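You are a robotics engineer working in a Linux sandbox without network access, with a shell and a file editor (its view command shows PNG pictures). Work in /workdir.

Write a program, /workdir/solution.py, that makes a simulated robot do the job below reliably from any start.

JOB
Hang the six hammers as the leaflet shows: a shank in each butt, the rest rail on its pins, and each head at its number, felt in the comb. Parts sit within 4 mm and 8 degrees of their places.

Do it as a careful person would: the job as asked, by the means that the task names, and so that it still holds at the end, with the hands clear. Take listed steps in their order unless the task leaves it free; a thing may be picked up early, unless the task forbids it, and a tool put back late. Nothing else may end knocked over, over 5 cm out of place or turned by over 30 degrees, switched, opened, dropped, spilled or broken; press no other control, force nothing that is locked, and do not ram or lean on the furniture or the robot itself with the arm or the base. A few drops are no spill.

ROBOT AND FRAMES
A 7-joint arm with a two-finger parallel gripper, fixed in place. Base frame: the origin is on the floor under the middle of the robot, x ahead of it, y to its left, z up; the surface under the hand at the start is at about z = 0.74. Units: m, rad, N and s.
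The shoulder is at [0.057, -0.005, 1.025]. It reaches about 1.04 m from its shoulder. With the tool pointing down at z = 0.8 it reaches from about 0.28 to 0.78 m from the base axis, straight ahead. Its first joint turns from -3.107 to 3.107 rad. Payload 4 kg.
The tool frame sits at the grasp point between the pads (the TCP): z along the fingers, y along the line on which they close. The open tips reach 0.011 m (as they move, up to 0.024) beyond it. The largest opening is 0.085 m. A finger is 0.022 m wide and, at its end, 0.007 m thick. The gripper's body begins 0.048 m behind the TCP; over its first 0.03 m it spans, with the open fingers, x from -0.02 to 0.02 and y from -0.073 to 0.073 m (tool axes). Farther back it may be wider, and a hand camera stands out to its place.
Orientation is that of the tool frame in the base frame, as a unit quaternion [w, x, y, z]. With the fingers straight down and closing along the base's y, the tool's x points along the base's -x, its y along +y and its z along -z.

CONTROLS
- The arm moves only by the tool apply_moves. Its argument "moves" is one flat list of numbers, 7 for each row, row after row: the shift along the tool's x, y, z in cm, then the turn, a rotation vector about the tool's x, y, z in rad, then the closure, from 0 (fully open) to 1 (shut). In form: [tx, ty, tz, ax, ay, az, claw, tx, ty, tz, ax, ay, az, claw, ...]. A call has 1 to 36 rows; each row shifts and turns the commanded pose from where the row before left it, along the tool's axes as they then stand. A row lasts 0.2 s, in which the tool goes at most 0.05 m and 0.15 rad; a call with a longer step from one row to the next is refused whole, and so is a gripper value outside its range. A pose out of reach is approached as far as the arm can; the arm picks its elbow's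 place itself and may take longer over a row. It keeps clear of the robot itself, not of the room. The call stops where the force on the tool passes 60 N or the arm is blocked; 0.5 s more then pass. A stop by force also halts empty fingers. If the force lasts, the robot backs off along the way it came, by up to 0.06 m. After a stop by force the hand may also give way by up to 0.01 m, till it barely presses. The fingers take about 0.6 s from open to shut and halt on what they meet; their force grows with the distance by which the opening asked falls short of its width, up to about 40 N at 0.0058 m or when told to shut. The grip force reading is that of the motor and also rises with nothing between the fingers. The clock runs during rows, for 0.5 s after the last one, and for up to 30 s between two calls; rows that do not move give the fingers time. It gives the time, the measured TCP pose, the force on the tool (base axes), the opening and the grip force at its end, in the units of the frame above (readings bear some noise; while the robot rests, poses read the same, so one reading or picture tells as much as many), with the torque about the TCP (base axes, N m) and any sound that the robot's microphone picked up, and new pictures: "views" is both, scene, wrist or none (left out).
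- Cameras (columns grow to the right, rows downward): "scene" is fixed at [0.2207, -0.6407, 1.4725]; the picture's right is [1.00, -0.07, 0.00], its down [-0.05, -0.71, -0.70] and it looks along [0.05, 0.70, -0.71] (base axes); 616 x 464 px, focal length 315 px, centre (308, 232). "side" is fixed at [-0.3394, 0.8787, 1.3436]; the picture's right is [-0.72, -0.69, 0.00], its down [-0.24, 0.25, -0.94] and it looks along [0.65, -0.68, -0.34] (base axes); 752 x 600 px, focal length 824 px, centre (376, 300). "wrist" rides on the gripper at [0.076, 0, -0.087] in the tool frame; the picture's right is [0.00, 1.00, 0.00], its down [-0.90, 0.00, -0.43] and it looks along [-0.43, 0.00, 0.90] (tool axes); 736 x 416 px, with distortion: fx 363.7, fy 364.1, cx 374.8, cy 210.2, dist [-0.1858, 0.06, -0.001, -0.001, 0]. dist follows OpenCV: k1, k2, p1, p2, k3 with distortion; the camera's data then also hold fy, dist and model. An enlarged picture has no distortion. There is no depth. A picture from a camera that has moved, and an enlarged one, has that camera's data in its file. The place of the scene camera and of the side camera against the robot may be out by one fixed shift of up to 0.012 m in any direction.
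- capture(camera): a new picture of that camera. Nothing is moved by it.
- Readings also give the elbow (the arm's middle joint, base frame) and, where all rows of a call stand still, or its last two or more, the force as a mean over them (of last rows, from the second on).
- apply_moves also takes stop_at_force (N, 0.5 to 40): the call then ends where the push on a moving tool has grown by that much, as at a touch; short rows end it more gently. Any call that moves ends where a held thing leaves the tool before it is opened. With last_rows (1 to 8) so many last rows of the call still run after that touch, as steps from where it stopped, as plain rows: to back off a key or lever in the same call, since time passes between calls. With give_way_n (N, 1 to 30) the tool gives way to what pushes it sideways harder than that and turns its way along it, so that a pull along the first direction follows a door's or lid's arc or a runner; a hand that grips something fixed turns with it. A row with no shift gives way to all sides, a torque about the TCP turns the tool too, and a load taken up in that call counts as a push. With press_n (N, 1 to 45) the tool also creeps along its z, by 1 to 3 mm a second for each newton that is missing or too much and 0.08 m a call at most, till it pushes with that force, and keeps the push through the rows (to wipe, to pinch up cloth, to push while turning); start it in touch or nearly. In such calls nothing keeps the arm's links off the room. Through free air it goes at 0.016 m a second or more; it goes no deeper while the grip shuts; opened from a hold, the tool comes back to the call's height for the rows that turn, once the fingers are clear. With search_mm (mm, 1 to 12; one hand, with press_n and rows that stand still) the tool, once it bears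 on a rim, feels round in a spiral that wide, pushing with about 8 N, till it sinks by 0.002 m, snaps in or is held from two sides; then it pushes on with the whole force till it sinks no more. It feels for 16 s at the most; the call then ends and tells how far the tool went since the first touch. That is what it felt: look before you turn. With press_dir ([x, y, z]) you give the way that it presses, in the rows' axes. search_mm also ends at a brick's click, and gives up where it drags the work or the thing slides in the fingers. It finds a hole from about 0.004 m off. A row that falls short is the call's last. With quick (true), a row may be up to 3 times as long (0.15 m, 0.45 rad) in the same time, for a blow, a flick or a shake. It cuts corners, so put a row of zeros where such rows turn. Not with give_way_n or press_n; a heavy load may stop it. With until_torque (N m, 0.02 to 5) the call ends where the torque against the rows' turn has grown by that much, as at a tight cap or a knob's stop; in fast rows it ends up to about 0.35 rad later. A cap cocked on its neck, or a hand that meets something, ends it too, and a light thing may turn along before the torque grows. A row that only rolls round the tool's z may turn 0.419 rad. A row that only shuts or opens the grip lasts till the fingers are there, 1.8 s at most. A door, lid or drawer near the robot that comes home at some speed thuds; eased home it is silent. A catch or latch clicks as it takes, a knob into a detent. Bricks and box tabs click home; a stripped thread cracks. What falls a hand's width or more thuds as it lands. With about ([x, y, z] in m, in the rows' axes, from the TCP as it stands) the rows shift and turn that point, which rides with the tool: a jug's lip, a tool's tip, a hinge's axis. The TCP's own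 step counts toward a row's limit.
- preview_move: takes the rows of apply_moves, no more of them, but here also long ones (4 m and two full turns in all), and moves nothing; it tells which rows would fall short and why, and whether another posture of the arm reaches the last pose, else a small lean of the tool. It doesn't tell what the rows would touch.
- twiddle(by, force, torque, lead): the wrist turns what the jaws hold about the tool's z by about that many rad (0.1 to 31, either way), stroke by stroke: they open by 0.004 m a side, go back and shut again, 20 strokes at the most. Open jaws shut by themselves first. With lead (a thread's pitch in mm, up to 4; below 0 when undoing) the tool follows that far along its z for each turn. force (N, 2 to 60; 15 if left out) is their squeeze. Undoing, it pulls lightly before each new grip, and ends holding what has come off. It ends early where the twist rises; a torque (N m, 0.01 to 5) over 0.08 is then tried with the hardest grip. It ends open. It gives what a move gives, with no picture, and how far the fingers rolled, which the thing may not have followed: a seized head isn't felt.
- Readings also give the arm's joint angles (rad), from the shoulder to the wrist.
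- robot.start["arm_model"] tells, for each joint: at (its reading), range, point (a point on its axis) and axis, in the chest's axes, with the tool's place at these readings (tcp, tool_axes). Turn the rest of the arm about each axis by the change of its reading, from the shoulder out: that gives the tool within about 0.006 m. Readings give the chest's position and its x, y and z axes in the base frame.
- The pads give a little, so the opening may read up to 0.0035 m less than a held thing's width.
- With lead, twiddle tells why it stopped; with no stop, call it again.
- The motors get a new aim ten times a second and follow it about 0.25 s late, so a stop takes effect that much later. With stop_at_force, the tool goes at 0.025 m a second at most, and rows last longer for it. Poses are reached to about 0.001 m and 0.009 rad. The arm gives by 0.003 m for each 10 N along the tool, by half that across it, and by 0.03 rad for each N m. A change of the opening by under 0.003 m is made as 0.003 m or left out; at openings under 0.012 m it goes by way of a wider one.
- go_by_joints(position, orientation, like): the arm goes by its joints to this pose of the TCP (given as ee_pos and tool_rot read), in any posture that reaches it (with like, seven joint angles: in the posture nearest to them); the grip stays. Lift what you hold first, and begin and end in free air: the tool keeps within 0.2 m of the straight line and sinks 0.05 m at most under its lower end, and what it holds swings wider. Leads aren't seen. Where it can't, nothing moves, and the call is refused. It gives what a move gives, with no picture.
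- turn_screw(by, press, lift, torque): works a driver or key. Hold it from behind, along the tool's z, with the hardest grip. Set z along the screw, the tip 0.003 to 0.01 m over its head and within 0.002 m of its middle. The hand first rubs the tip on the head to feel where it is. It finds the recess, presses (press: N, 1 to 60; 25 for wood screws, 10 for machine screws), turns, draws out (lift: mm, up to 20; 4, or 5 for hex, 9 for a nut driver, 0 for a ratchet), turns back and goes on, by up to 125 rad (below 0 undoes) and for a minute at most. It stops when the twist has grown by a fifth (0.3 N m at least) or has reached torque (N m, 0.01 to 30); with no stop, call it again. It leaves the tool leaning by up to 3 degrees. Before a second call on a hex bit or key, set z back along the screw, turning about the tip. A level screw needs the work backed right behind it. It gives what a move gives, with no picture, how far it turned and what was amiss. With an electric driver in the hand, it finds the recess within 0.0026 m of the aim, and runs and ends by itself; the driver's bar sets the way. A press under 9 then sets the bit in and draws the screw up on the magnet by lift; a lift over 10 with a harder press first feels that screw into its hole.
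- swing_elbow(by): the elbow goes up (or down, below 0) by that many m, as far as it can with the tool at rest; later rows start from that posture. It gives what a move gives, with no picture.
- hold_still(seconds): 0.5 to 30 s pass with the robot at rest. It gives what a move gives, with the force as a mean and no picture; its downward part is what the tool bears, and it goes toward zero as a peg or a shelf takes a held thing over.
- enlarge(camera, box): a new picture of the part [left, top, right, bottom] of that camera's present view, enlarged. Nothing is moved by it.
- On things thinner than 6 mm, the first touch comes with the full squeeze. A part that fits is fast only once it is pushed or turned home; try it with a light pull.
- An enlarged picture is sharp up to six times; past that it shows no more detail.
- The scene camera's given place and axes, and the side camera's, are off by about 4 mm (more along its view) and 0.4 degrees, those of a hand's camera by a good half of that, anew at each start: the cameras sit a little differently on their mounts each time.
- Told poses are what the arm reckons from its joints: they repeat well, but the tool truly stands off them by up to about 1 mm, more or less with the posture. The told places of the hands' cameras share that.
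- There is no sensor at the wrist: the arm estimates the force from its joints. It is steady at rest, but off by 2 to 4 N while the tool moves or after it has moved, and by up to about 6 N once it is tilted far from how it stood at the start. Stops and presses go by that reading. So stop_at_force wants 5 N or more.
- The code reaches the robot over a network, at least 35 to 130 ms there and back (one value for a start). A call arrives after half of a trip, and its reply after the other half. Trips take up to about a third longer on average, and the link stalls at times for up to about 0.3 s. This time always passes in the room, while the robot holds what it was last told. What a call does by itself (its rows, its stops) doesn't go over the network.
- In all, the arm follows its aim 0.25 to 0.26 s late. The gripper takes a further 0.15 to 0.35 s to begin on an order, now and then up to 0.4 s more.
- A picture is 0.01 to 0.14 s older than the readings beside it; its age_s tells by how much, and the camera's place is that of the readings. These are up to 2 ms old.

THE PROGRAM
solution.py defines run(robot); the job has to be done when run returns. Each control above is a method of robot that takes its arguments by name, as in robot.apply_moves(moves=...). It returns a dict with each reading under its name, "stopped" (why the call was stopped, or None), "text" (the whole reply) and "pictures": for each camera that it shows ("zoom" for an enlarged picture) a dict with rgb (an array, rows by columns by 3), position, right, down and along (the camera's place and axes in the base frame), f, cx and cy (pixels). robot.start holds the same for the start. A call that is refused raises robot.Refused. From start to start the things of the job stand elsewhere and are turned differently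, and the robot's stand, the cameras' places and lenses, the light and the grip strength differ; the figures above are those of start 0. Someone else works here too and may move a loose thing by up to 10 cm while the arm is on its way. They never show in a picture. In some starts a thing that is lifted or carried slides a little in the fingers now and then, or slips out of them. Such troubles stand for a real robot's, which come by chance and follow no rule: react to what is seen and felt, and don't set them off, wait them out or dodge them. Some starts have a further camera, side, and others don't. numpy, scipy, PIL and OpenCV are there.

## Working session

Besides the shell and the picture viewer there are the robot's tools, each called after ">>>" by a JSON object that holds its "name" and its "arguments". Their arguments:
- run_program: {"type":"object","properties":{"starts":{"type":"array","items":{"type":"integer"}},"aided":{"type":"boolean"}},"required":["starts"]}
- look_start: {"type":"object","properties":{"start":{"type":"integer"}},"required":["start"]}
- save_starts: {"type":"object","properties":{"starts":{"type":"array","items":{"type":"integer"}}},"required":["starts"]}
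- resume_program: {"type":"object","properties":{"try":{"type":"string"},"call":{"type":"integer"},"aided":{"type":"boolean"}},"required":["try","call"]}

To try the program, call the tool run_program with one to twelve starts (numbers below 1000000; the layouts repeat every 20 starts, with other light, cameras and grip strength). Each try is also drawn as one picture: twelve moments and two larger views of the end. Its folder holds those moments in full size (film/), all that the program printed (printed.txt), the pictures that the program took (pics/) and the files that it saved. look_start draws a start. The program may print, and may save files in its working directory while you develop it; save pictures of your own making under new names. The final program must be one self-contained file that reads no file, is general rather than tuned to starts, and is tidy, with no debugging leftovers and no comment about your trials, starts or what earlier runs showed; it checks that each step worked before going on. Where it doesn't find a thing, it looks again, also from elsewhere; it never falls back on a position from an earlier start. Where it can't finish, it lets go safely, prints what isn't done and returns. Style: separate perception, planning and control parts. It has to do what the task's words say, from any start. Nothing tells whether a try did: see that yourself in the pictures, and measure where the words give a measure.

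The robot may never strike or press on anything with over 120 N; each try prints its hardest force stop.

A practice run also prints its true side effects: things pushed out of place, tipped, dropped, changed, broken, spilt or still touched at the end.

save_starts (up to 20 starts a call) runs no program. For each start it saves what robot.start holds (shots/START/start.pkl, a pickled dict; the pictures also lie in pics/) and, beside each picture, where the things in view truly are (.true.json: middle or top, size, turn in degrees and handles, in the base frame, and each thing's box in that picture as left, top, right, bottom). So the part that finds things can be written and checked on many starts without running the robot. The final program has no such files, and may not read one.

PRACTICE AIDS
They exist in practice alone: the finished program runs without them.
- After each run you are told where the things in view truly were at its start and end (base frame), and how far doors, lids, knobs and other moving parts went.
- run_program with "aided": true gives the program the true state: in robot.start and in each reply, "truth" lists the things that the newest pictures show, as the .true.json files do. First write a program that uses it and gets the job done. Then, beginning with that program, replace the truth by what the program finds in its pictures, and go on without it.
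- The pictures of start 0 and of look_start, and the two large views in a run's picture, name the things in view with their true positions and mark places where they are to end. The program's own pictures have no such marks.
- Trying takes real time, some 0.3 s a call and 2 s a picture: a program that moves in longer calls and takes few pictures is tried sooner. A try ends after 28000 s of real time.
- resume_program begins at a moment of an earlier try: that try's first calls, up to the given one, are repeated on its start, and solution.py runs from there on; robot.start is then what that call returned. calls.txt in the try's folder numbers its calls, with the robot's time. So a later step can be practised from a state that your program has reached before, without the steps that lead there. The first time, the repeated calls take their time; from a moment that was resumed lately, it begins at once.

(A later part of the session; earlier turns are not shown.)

```bash
cd /workdir; ls; ls dev runs; cat dev/base.py; cat dev/wf.py
```

```text
dev
pics
runs
shots
solution.py
start0
dev:
ba.py
base.py
e1.py
e2.py
e3.py
e4.py
e5.py
e6.py
e7.py
e8.py
fj.py
fr.py
mont.py
ortho.py
vm.py
wf.py

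runs:
002_start1
003_start0
004_start0
005_start0
006_start0
007_start0
008_start0
009_start0
010_start1
010_start10
010_start2
010_start3
010_start4
010_start5
010_start6
010_start7
010_start8
010_start9
import numpy as np, cv2, pickle, json
from scipy.spatial.transform import Rotation as Rot
np.set_printoptions(precision=4, suppress=True, linewidth=160)

def qmat(q):
    return Rot.from_quat([q[1], q[2], q[3], q[0]]).as_matrix()
def matq(R):
    x, y, z, w = Rot.from_matrix(R).as_quat()
    return [float(w), float(x), float(y), float(z)]
def Rz(a): return Rot.from_rotvec([0, 0, a]).as_matrix()
def Ry(a): return Rot.from_rotvec([0, a, 0]).as_matrix()
def Rx(a): return Rot.from_rotvec([a, 0, 0]).as_matrix()
def wrap(a): return (a + np.pi) % (2 * np.pi) - np.pi
DOWN = np.diag([-1.0, 1.0, -1.0])
CAM_P = np.array([0.0757, 0, -0.0864])
CAM_R = np.c_[[0, 1, 0], [-0.9026, 0, -0.4305], [-0.4305, 0, 0.9026]]
SH = np.array([0.06, 0, 1.025])
def tool(yaw, tilt=0.0):
    """fingers lean toward heading yaw by tilt"""
    return Rz(yaw) @ Ry(-tilt) @ DOWN
def q7nom(p, R):
    w = p - 0.3095 * R[:, 2] - SH
    d = min(np.linalg.norm(w), 0.73); u = w / np.linalg.norm(w)
    up = np.array([0, 0, 1.0]) - u[2] * u; up /= np.linalg.norm(up)
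    a = (0.4208**2 - 0.3144**2 + d * d) / (2 * d)
    e = a * u + np.sqrt(0.4208**2 - a * a) * up
    f = R.T @ (u * d - e)
    return np.arctan2(f[1], f[0]), np.linalg.norm(w)

class Arm:
    def __init__(s, robot):
        s.r = robot; s.last = robot.start; s.claw = 0.0; s.log = []
        s.sync()
    def sync(s):
        s.p = np.array(s.last['ee_pos']); s.R = qmat(s.last['tool_rot'])
    def send(s, rows, views='none', **kw):
        while rows:
            a, rows = rows[:36], rows[36:]
            s.last = s.r.apply_moves(moves=[float(v) for r in a for v in r], views='none' if rows else views, **kw)
            if s.last['stopped']: print('stopped', s.last['stopped']); break
        return s.last
    def rows(s, p, R, step=0.045, turn=0.14, claw=None, spin=0):
        if claw is not None: s.claw = claw
        D = s.R.T @ R
        # swing-twist
        x, y, z, w = Rot.from_matrix(D).as_quat()
        tw = wrap(2 * np.arctan2(z, w))
        sw = Rot.from_matrix(D @ Rz(-tw)).as_rotvec()
        tw += 2 * np.pi * spin
        n = max(1, int(np.ceil(max(np.linalg.norm(p - s.p) / step, np.hypot(np.linalg.norm(sw), tw) / turn))))
        R0, d, out = s.R, (p - s.p) / n, []
        for i in range(1, n + 1):
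            Rn = R0 @ Rot.from_rotvec(sw * i / n).as_matrix() @ Rz(tw * i / n)
            out.append(list(s.R.T @ d * 100) + list(Rot.from_matrix(s.R.T @ Rn).as_rotvec()) + [s.claw])
            s.R = Rn
        s.p = np.array(p, float)
        return out
    def spin(s, p, R):
        q7 = s.last['joint angles'][6]
        n0 = q7nom(s.p, s.R)[0]; n0 = q7 + wrap(n0 - q7)
        x, y, z, w = Rot.from_matrix(s.R.T @ R).as_quat(); tw = wrap(2 * np.arctan2(z, w))
        n1 = q7nom(p, R)[0]; guess = n0 - tw; n1 = guess + wrap(n1 - guess)
        if abs(n1) > np.pi + 0.1: return int(np.sign(n1))
        return 0
    def go(s, p, R=None, views='none', step=0.045, claw=None, free=False, **kw):
        s.sync(); p = np.array(p, float); R = s.R if R is None else R
        sp = s.spin(p, R) if free else 0
        s.send(s.rows(p, R, step=step, claw=claw, spin=sp), views, **kw)
        s.err = np.array(s.last['ee_pos']) - p, Rot.from_matrix(qmat(s.last['tool_rot']) @ R.T).as_rotvec()
        return s.last
    def over(s, p, R, z=1.05, **kw):
        s.sync()
        if s.p[2] < z - 0.01: s.go([s.p[0], s.p[1], z])
        s.go([p[0], p[1], max(p[2], z)], R, free=True)
        return s.go(p, R, **kw)
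    def shot(s, name, k=1.0, c=(374.8, 210.2), camera='wrist'):
        W, H = {'wrist': (736, 416), 'side': (752, 600), 'scene': (616, 464)}[camera]
        if k == 1: pic = s.r.capture(camera=camera)['pictures'][camera]
        else:
            w, h = W / 2 / k, H / 2 / k
            c = (min(max(c[0], w), W - w), min(max(c[1], h), H - h))
            pic = s.r.enlarge(camera=camera, box=[c[0] - w, c[1] - h, c[0] + w, c[1] + h])['pictures']['zoom']
        pic = dict(pic, name=name, ee_pos=s.last['ee_pos'], tool_rot=s.last['tool_rot'], q=s.last['joint angles'], opening=s.last['opening'])
        s.log.append(pic); pickle.dump(pic, open('v%03d_%s.pkl' % (len(s.log), name), 'wb'))
        return pic
    def still(s, t=0.5):
        s.last = s.r.hold_still(seconds=t); return s.last

def look(target, dist, az, el):
    d = -np.array([np.cos(az) * np.cos(el), np.sin(az) * np.cos(el), np.sin(el)])
    right = np.array([np.sin(az), -np.cos(az), 0.0])
    R = Rot.from_matrix(np.c_[right, np.cross(d, right), d] @ CAM_R.T).as_matrix()
    return np.array(target) - d * dist - R @ CAM_P, R

def project(pic, P):
    P = np.atleast_2d(P) - pic['position']
    x, y, z = P @ pic['right'], P @ pic['down'], P @ pic['along']
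    x, y = x / z, y / z
    if pic.get('dist') is not None:
        k1, k2, p1, p2, k3 = pic['dist']; r2 = x * x + y * y
        g = 1 + r2 * (k1 + r2 * (k2 + r2 * k3))
        x, y = x * g + 2 * p1 * x * y + p2 * (r2 + 2 * x * x), y * g + p1 * (r2 + 2 * y * y) + 2 * p2 * x * y
    return np.c_[pic['f'] * x + pic['cx'], pic.get('fy', pic['f']) * y + pic['cy']]
import sys, pickle, numpy as np, cv2
sys.path.insert(0,'dev')
from base import *
from scipy.spatial import ConvexHull
class Shape:
    def __init__(s): s.P=[];s.T=[];s.r=[];s.solids=[]
    def line(s,a,b,n,r=0):
        a,b=np.array(a,float),np.array(b,float)
        for t in (np.arange(n)+1)/(n+1): s.P.append(a+(b-a)*t); s.T.append((b-a)/np.linalg.norm(b-a)); s.r.append(r)
    def loop(s,pts,n):
        for i in range(len(pts)): s.line(pts[i],pts[(i+1)%len(pts)],n[i%len(n)])
    def ring(s,c,r,n=12,a0=0,a1=2*np.pi):
        for a in a0+(np.arange(n)+.5)*(a1-a0)/n: s.P.append(np.array(c)+[r*np.cos(a),r*np.sin(a),0]); s.T.append([-np.sin(a),np.cos(a),0]); s.r.append(0)
    def solid(s,pts): s.solids.append(np.array(pts,float))
    def prism(s,x0,x1,yz,nx,ny):
        A=[(x0,y,z) for y,z in yz];B=[(x1,y,z) for y,z in yz]
        s.solid(A+B)
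        if nx:
            for a,b in zip(A,B): s.line(a,b,nx)
        s.loop(A,ny);s.loop(B,ny)
    def box(s,x0,x1,y0,y1,z0,z1,n):
        s.prism(x0,x1,[(y0,z0),(y1,z0),(y1,z1),(y0,z1)],n[0],[n[1],n[2]])
    def rod(s,a,b,r,n): s.line(a,b,n,r); s.line(a,b,n,-r)
    def done(s): s.P=np.array(s.P);s.T=np.array(s.T,float);s.r=np.array(s.r,float); return s
    def outline(s,eye):
        n=np.cross(s.T,s.P-eye); n/=np.linalg.norm(n,axis=1,keepdims=True)
        return s.P+n*s.r[:,None]
    def visible(s,P,eye):
        ok=np.ones(len(P),bool); D=eye-P
        for pts in s.solids:
            E=ConvexHull(pts).equations
            a=P@E[:,:3].T+E[:,3]+0.25; d=D@E[:,:3].T
            t=-a/np.where(np.abs(d)<1e-9,1e-9,d)
            ok&=~(np.where(d<0,t,0).max(1).clip(0)<np.where(d>=0,t,1).min(1).clip(max=1))
        return ok
def proj(v,P):
    c=(P-v['Pc'])@v['Cc']; return c[...,:2]/c[...,2:]*v['f']+[v['cx'],v['cy']]-0.5
def measure(v,uv,n,R):
    if 'img' not in v: v['img']=cv2.GaussianBlur(np.log(v['rgb'].astype(np.float32)+30),(0,0),0.7)
    s=np.arange(-R-1,R+1.01,.5); t=np.c_[-n[:,1],n[:,0]]
    pr=0
    for k in (-2,0,2):
        q=(uv[:,None]+n[:,None]*s[None,:,None]+t[:,None]*k).astype(np.float32)
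        pr=pr+cv2.remap(v['img'],q[...,0],q[...,1],cv2.INTER_CUBIC)/3
    g=np.linalg.norm(pr[:,2:]-pr[:,:-2],axis=2); s=s[1:-1]
    pk=(g[:,1:-1]>=g[:,2:])&(g[:,1:-1]>g[:,:-2])
    sc=pk*g[:,1:-1]*np.exp(-(s[1:-1]/R)**2)
    j=sc.argmax(1)+1;i=np.arange(len(g))
    d=s[j]+.25*(g[i,j-1]-g[i,j+1])/np.minimum(g[i,j-1]-2*g[i,j]+g[i,j+1],-1e-6)
    return d, np.clip((g[i,j]-.02)/.08,0,1)*(sc.max(1)>0)
def fitparams(views,build,par,fixed=(),ranges=(2.5,2,1.5,1,1,.8,.8,.8),draw=None,z0=.74,pervw=False):
    keys=[k for k in par if k not in fixed]; x=np.array([par[k] for k in keys],float); x0=x.copy()
    def world(x):
        p=dict(par,**dict(zip(keys,x))); return build(p).done(),Rz(np.radians(p['yaw'])),np.array([p['X'],p['Y'],z0*1e3+p.get('Z',0)])*1e-3
    def pts(w,v):
        sh,R,o=w; eye=(v['Pc']-o)@R*1e3; P=sh.outline(eye); return P,eye,proj(v,P*1e-3@R.T+o)
    for it,rg in enumerate(ranges):
        w=world(x); ws=[world(x+.01*e) for e in np.eye(len(x))]
        H=np.eye(len(x))*.3; b=.3*(x0-x); ims=[]; rr=[]
        for v in views:
            P,eye,uv=pts(w,v); t=proj(v,(P+w[0].T*.1)*1e-3@w[1].T+w[2])-uv; L=np.linalg.norm(t,axis=1); t/=L[:,None]; n=np.c_[-t[:,1],t[:,0]]
            k=v['f']/np.linalg.norm(P-eye,axis=1)
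            ok=w[0].visible(P,eye)&(uv>8).all(1)&(uv<[728,408]).all(1)&(L>.025*k)
            if ok.sum()<5: continue
            d,q=measure(v,uv[ok],n[ok],max(2,np.ceil(rg*np.median(k))))
            J=np.array([((pts(u,v)[2]-uv)*n).sum(1)[ok]/.01 for u in ws]).T/k[ok,None]; r=d/k[ok]
            W=q/(1+(r/(rg/3))**2)**2/.3**2
            if pervw and it>2:
                N=n[ok]; Hn=N.T@(N*W[:,None])+np.eye(2)*10; sft=np.linalg.solve(Hn,N.T@(W*r)); r=r-N@sft; W=q/(1+(r/(rg/3))**2)**2/.3**2; v['sft']=sft
                J=J-0.9*N@np.linalg.solve(Hn,N.T@(J*W[:,None]))
            H+=J.T@(J*W[:,None]); b+=J.T@(W*r); rr.append(r[q>.5])
            if draw and it==len(ranges)-1:
                im=cv2.resize(v['rgb'][...,::-1],None,fx=2,fy=2)
                for u,e,qq in zip(uv[ok],r,q): cv2.circle(im,tuple(int(round(c*2+.5)) for c in u),2,(255,0,0) if qq<.2 else (0,255,0) if abs(e)<.4 else (0,0,255),-1)
                ims.append(im[::-1,::-1])
        x+=np.linalg.solve(H,b)
    sd=np.sqrt(np.diag(np.linalg.inv(H)))
    print('median |r| mm',np.median(np.abs(np.concatenate(rr))))
    print(', '.join('%s=%.2f%s'%(k,a,'?' if s>.15 else '') for k,a,s in zip(keys,x,sd)))
    if draw: cv2.imwrite('/tmp/a.png',np.vstack([ims[i] for i in draw]))
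    return dict(par,**dict(zip(keys,x)))
```

```bash
cd /workdir; cat dev/fj.py; cat dev/fr.py; cat dev/vm.py; cat dev/e8.py; ls runs/010_start1 runs/008_start0 runs/009_start0 runs/005_start0; cat shots/0/pics/000_wrist.true.json | head -c 2500
```

```text
exec(open('dev/wf.py').read())
V=pickle.load(open('/tmp/V0.pkl','rb'))
def jig(p):
    s=Shape(); g=type('o',(),p)
    s.box(-g.bx,g.bx,-g.by,g.by,0,g.bz,(24,14,2))
    for k in(-1,1):
        s.prism(k*g.ci,k*g.co,[(g.c0,g.bz),(g.c1,g.bz),(g.c2,g.cz),(g.c3,g.cz)],2,[10])
        s.prism(k*g.ci,k*g.co,[(g.p0,g.cz),(g.c2,g.cz),(g.c2,g.pz),(g.p1,g.pz)],2,[2,6])
        s.rod((k*g.px,g.py,g.cz),(k*g.px,g.py,g.cz+15),g.pr,6)
    s.box(-g.ci,g.ci,g.m0,g.m1,g.mz0,g.mz1,(20,2,2))
    xs=(np.arange(6)-2.5)*g.pitch
    ed=np.r_[-g.ci,np.c_[xs-g.nw,xs+g.nw].ravel(),g.ci]
    for i in range(7):
        a,b=ed[2*i],ed[2*i+1]
        s.solid([(x,y,z) for x in(a,b) for y in(g.k0,g.k1) for z in(g.kz0,g.kz1)])
        s.loop([(a,g.k0,g.kz1),(b,g.k0,g.kz1),(b,g.k1,g.kz1),(a,g.k1,g.kz1)],[3])
    s.line((-g.ci,g.k0,g.kz0),(g.ci,g.k0,g.kz0),20);s.line((-g.ci,g.k1,g.kz0),(g.ci,g.k1,g.kz0),20)
    for i,x in enumerate(xs):
        z=p['n%d'%i]
        s.solid([(x+d,y,zz) for d in(-g.nw-1,g.nw+1) for y in(g.k0,g.k1) for zz in(g.kz0,z)])
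        for y in(g.k0,g.k1): s.line((x-g.nw,y,z),(x+g.nw,y,z),4)
        s.box(x-g.uw,x+g.uw,g.u0,g.u1,g.uz0,g.uz,(4,4,3)); s.solids[-1][:,2]=s.solids[-1][:,2].clip(max=g.uz-1.5)
        s.ring((x,g.hy,g.hz),g.hr,12)
        s.box(x-g.tw,x+g.tw,g.t0,g.t1,g.tz0,g.tz,(3,3,3))
    return s
par=dict(X=608.35,Y=59.27,Z=-1,yaw=-76.45,bx=140,by=75,bz=23,ci=110,co=120,c0=-55,c1=65,c2=47,c3=-32,cz=118,p0=18,p1=28.5,pz=175,px=115,py=-20.7,pr=2,m0=11,m1=33,mz0=56,mz1=82,pitch=32,nw=7,k0=30,k1=45,kz0=148,kz1=176,uw=6,u0=-12,u1=2,uz0=75,uz=90,hy=-5,hz=89,hr=3.2,hr2=4.2,tw=5,t0=-44.5,t1=-36,tz0=55,tz=76,**{"n%d"%i:161+1.6*i for i in range(6)})
par=fitparams(V[:15],jig,par,fixed=["Z"],ranges=(2.5,2,2,1.5,1.5,1,1,1,.8,.8,.8,.6,.6),draw=[0,11])
exec(open('dev/wf.py').read())
V=pickle.load(open('/tmp/V0.pkl','rb'))
order=[4,1,6,3,5,2]
def rack(p):
    s=Shape(); g=type('o',(),p)
    s.box(-g.bx,g.bx,-g.by,g.by,0,g.bz,(24,14,2))
    xs=(np.arange(6)-2.5)*g.pitch
    ed=np.r_[-g.ci,np.c_[xs-g.nw,xs+g.nw].ravel(),g.ci]
    for i in range(7):
        a,b=ed[2*i],ed[2*i+1]
        s.solid([(x,y,z) for x in(a,b) for y in(g.k0,g.k1) for z in(g.bz,g.kz1)])
        s.loop([(a,g.k0,g.kz1),(b,g.k0,g.kz1),(b,g.k1,g.kz1),(a,g.k1,g.kz1)],[3])
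    for i,x in enumerate(xs):
        s.rod((x,g.py,g.bz),(x,g.py,g.z0),g.pr,6)
        s.box(x-g.w,x+g.w,g.y0,g.y1,g.z0,g.z1,(4,8,3))
        h=16-1.6*(order[i]-1); zc=(g.z0+g.z1)/2
        o=[(g.y1,g.fh),(g.ya,g.fh+(h-g.fh)*g.a/10),(g.yb,h),(g.yc,h*g.c/10),(g.yd,h*g.d/10),(g.ye,0)]
        yz=[(y,zc+z) for y,z in o]+[(y,zc-z) for y,z in o[-2::-1]]
        s.prism(x-g.fw,x+g.fw,yz,0,[3])
    return s
par=dict(X=406.5,Y=21,Z=-1,yaw=-93,bx=105,by=47.5,bz=18,pitch=32,ci=98,nw=7,k0=11,k1=26,kz1=42,py=-23,pr=2.5,w=5,y0=-35.5,y1=-3.5,z0=34.5,z1=45,fh=6.5,ya=8,a=7,yb=18,yc=28,c=8.7,yd=36,d=5,ye=41,fw=5)
fitparams(V[15:21],rack,par,fixed=["Z",'ya','yc','yd'],ranges=(2.5,2,2,1.5,1.5,1,1,1,.8,.8,.8,.6,.6),draw=[1,5])
im1=cv2.imread('/tmp/a.png')
def stand(p):
    s=Shape(); g=type('o',(),p)
    s.box(-g.bx,g.bx,-g.by,g.by,0,g.bz,(14,14,2))
    for x in(-g.px,0,g.px):
        for y in(-g.py,g.py):
            s.rod((x,y,g.bz),(x,y,g.top-1),g.r,12); s.ring((x,y,g.top),g.r2,8)
    return s
fitparams(V[26:30],stand,dict(X=373.5,Y=228.5,Z=-1,yaw=-85,bx=60,by=45,bz=30,px=40,py=24,top=115,r=2.9,r2=2),fixed=['Z'],ranges=(2.5,2,2,1.5,1.5,1,1,1,.8,.8,.8,.6,.6),draw=[1,2])
im2=cv2.imread('/tmp/a.png')
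def rail(p):
    s=Shape(); g=type('o',(),p)
    s.box(-g.bx,g.bx,-g.by,g.by,0,g.bz,(40,5,3))
    s.box(-g.fx,g.fx,g.by,g.fy,g.f0,g.f1,(40,1,3))
    for k in(-1,1): s.ring((k*g.hx,g.hy,g.bz+.3),g.r,12)
    return s
fitparams(V[21:26],rail,dict(X=606.8,Y=-235.5,Z=-1,yaw=176,bx=128,by=8,bz=16,fx=104,fy=12,f0=1,f1=15,hx=115,hy=0,r=2.4),fixed=['Z'],ranges=(4,3,2.5,2,2,1.5,1.5,1,1,1,.8,.8,.8,.6,.6),draw=[1,4])
im3=cv2.imread('/tmp/a.png')
cv2.imwrite('/tmp/a.png',cv2.resize(np.hstack([im1,im2,im3]),None,fx=.45,fy=.45,interpolation=cv2.INTER_AREA))
import sys, cv2, pickle, numpy as np
# usage: vm.py out cols scale files(pkl)...
out, cols, sc = sys.argv[1], int(sys.argv[2]), float(sys.argv[3]); fs = sys.argv[4:]
ims=[]
for f in fs:
    im=pickle.load(open(f,'rb'))['rgb'][...,::-1]
    if im.shape[0]==416: im=im[::-1,::-1]
    k=min(736*sc/im.shape[1],416*sc/im.shape[0])
    im=cv2.resize(im.copy(),None,fx=k,fy=k,interpolation=cv2.INTER_AREA if k<1 else cv2.INTER_CUBIC)
    o=np.zeros((int(416*sc)+1,int(736*sc)+1,3),np.uint8); o[:im.shape[0],:im.shape[1]]=im
    cv2.putText(o,f.split('/')[-1][:-4],(3,14),0,0.5,(0,255,255),1)
    ims.append(o)
while len(ims)%cols: ims.append(ims[0]*0)
cv2.imwrite(out,np.vstack([np.hstack(ims[i:i+cols]) for i in range(0,len(ims),cols)]))
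def run(robot):
    a = Arm(robot)
    a.go([0.47, 0.02, 1.2], DOWN); a.still(); print(a.err, a.last['joint angles'])
    a.shot('ov', 1)
    a.claw = .75; a.send([[0]*6+[.75]]); a.shot('f', 3.5, (375, 290))
    a.shot('scene', 1.6, (340, 232), 'scene')
runs/005_start0:
calls.txt
film
film.png
pics
printed.txt
solution.py
v001_jig.pkl
v002_jig.pkl
v003_jig.pkl
v004_jig.pkl
v005_jig.pkl
v006_jig.pkl
v007_jig.pkl
v008_jig.pkl
v009_jig.pkl
v010_jig.pkl
v011_jig.pkl
v012_jigL.pkl
v013_jigR.pkl
v014_hole.pkl
v015_hole.pkl
v016_rack.pkl
v017_rack.pkl
v018_rack.pkl
v019_rack.pkl
v020_rack.pkl
v021_head.pkl
v022_rail.pkl
v023_rail.pkl
v024_rail.pkl
v025_railhole.pkl
v026_railhole.pkl
v027_stand.pkl
v028_stand.pkl
v029_stand.pkl
v030_stand.pkl

runs/008_start0:
calls.txt
film
film.png
pics
printed.txt
solution.py
v001_pre.pkl
v002_grip.pkl
v003_over.pkl
v004_over.pkl
v005_side.pkl
v006_in.pkl
v007_off.pkl
v008_side.pkl
v009_pre.pkl
v010_grip.pkl
v011_over.pkl
v012_over.pkl
v013_side.pkl
v014_in.pkl
v015_off.pkl
v016_side.pkl
v017_pre.pkl
v018_grip.pkl
v019_lift.pkl
v020_side.pkl
v021_over.pkl
v022_side.pkl
v023_off.pkl
v024_side.pkl

runs/009_start0:
calls.txt
film
film.png
pics
printed.txt
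solution.py
v001_rail.pkl
v002_rail.pkl
v003_rail.pkl
v004_side.pkl
v005_scene.pkl
v006_side.pkl
v007_side.pkl
v008_rail.pkl

runs/010_start1:
calls.txt
film
film.png
pics
printed.txt
solution.py
v001_ov.pkl
v002_f.pkl
v003_scene.pkl
{"time_s": 0.0, "things": [{"name": "hammer jig", "centre": [0.609, 0.059, 0.828], "size": [0.28, 0.15, 0.176], "yaw": -76.0, "tilt": 0, "foot_top_z": [0.74, 0.916], "box": [257, 147, 495, 347]}, {"name": "hammer shank", "centre": [0.346, 0.266, 0.802], "size": [0.006, 0.006, 0.105], "yaw": -85.0, "tilt": 0, "foot_top_z": [0.75, 0.855], "box": [550, 10, 598, 27]}, {"name": "felt hammer head", "centre": [0.413, 0.067, 0.779], "size": [0.01, 0.077, 0.032], "yaw": -93.0, "tilt": 0, "foot_top_z": [0.763, 0.795], "box": [372, 40, 385, 111]}, {"name": "hammer shank", "centre": [0.394, 0.27, 0.802], "size": [0.006, 0.006, 0.105], "yaw": -85.0, "tilt": 0, "foot_top_z": [0.75, 0.855], "box": [549, 61, 593, 74]}, {"name": "felt hammer head", "centre": [0.407, -0.061, 0.779], "size": [0.01, 0.077, 0.029], "yaw": -93.0, "tilt": 0, "foot_top_z": [0.765, 0.794], "box": [254, 35, 274, 106]}, {"name": "hammer shank", "centre": [0.35, 0.226, 0.802], "size": [0.006, 0.006, 0.105], "yaw": -85.0, "tilt": 0, "foot_top_z": [0.75, 0.855], "box": [517, 12, 557, 28]}, {"name": "felt hammer head", "centre": [0.41, 0.003, 0.779], "size": [0.01, 0.077, 0.026], "yaw": -93.0, "tilt": 0, "foot_top_z": [0.767, 0.792], "box": [313, 37, 328, 108]}, {"name": "hammer shank", "centre": [0.398, 0.231, 0.802], "size": [0.006, 0.006, 0.105], "yaw": -85.0, "tilt": 0, "foot_top_z": [0.75, 0.855], "box": [517, 63, 555, 75]}, {"name": "felt hammer head", "centre": [0.415, 0.099, 0.779], "size": [0.01, 0.077, 0.022], "yaw": -93.0, "tilt": 0, "foot_top_z": [0.768, 0.791], "box": [398, 41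, 416, 112]}, {"name": "hammer shank", "centre": [0.354, 0.186, 0.802], "size": [0.006, 0.006, 0.105], "yaw": -85.0, "tilt": 0, "foot_top_z": [0.75, 0.855], "box": [482, 15, 515, 28]}, {"name": "felt hammer head", "centre": [0.408, -0.029, 0.779], "size": [0.01, 0.077, 0.019], "yaw": -93.0, "tilt": 0, "foot_top_z": [0.77, 0.789], "box": [283, 36, 300, 107]}, {"name": "hammer shank", "centre": [0.402, 0.191, 0.802], "size": [0.006, 0.006, 0.105], "yaw": -85.0, "tilt": 0, "foot_top_z": [0.75, 0.855], "box": [483, 64, 514, 77]}, {"name": "felt hammer head", "centre": [0.412, 0.035, 0.779], "size": [0.01, 0.077, 0.016], "yaw": -93.0, "tilt": 0, "foot_top_z": [0.771, 0.787], "box": [343, 38, 356, 109]}, {"name": "hammer rest rail", "centre": [0.609, -0.236, 0.748], "size": [0.256, 0.02, 0.016], "yaw": 176.0, "tilt": 0, "foot_top_z": [0.74, 0.756], "box": [150, 131, 194, 293]}, {"name": "head rack", "centre": [0.407, 0.02, 0
```

```bash
cd /workdir; python dev/vm.py /tmp/m1.png 2 1.0 runs/010_start{1,2,3,4,5,6}/v001_ov.pkl; python dev/vm.py /tmp/m2.png 2 1.0 runs/008_start0/v00{1,2,3,4}_*.pkl runs/008_start0/v01{7,8}_*.pkl runs/008_start0/v02{1,3}_*.pkl;  python dev/vm.py /tmp/m3.png 2 1.0 runs/005_start0/v0{01,04,08,16,22,27}_*.pkl
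```

```text
(no output)
```

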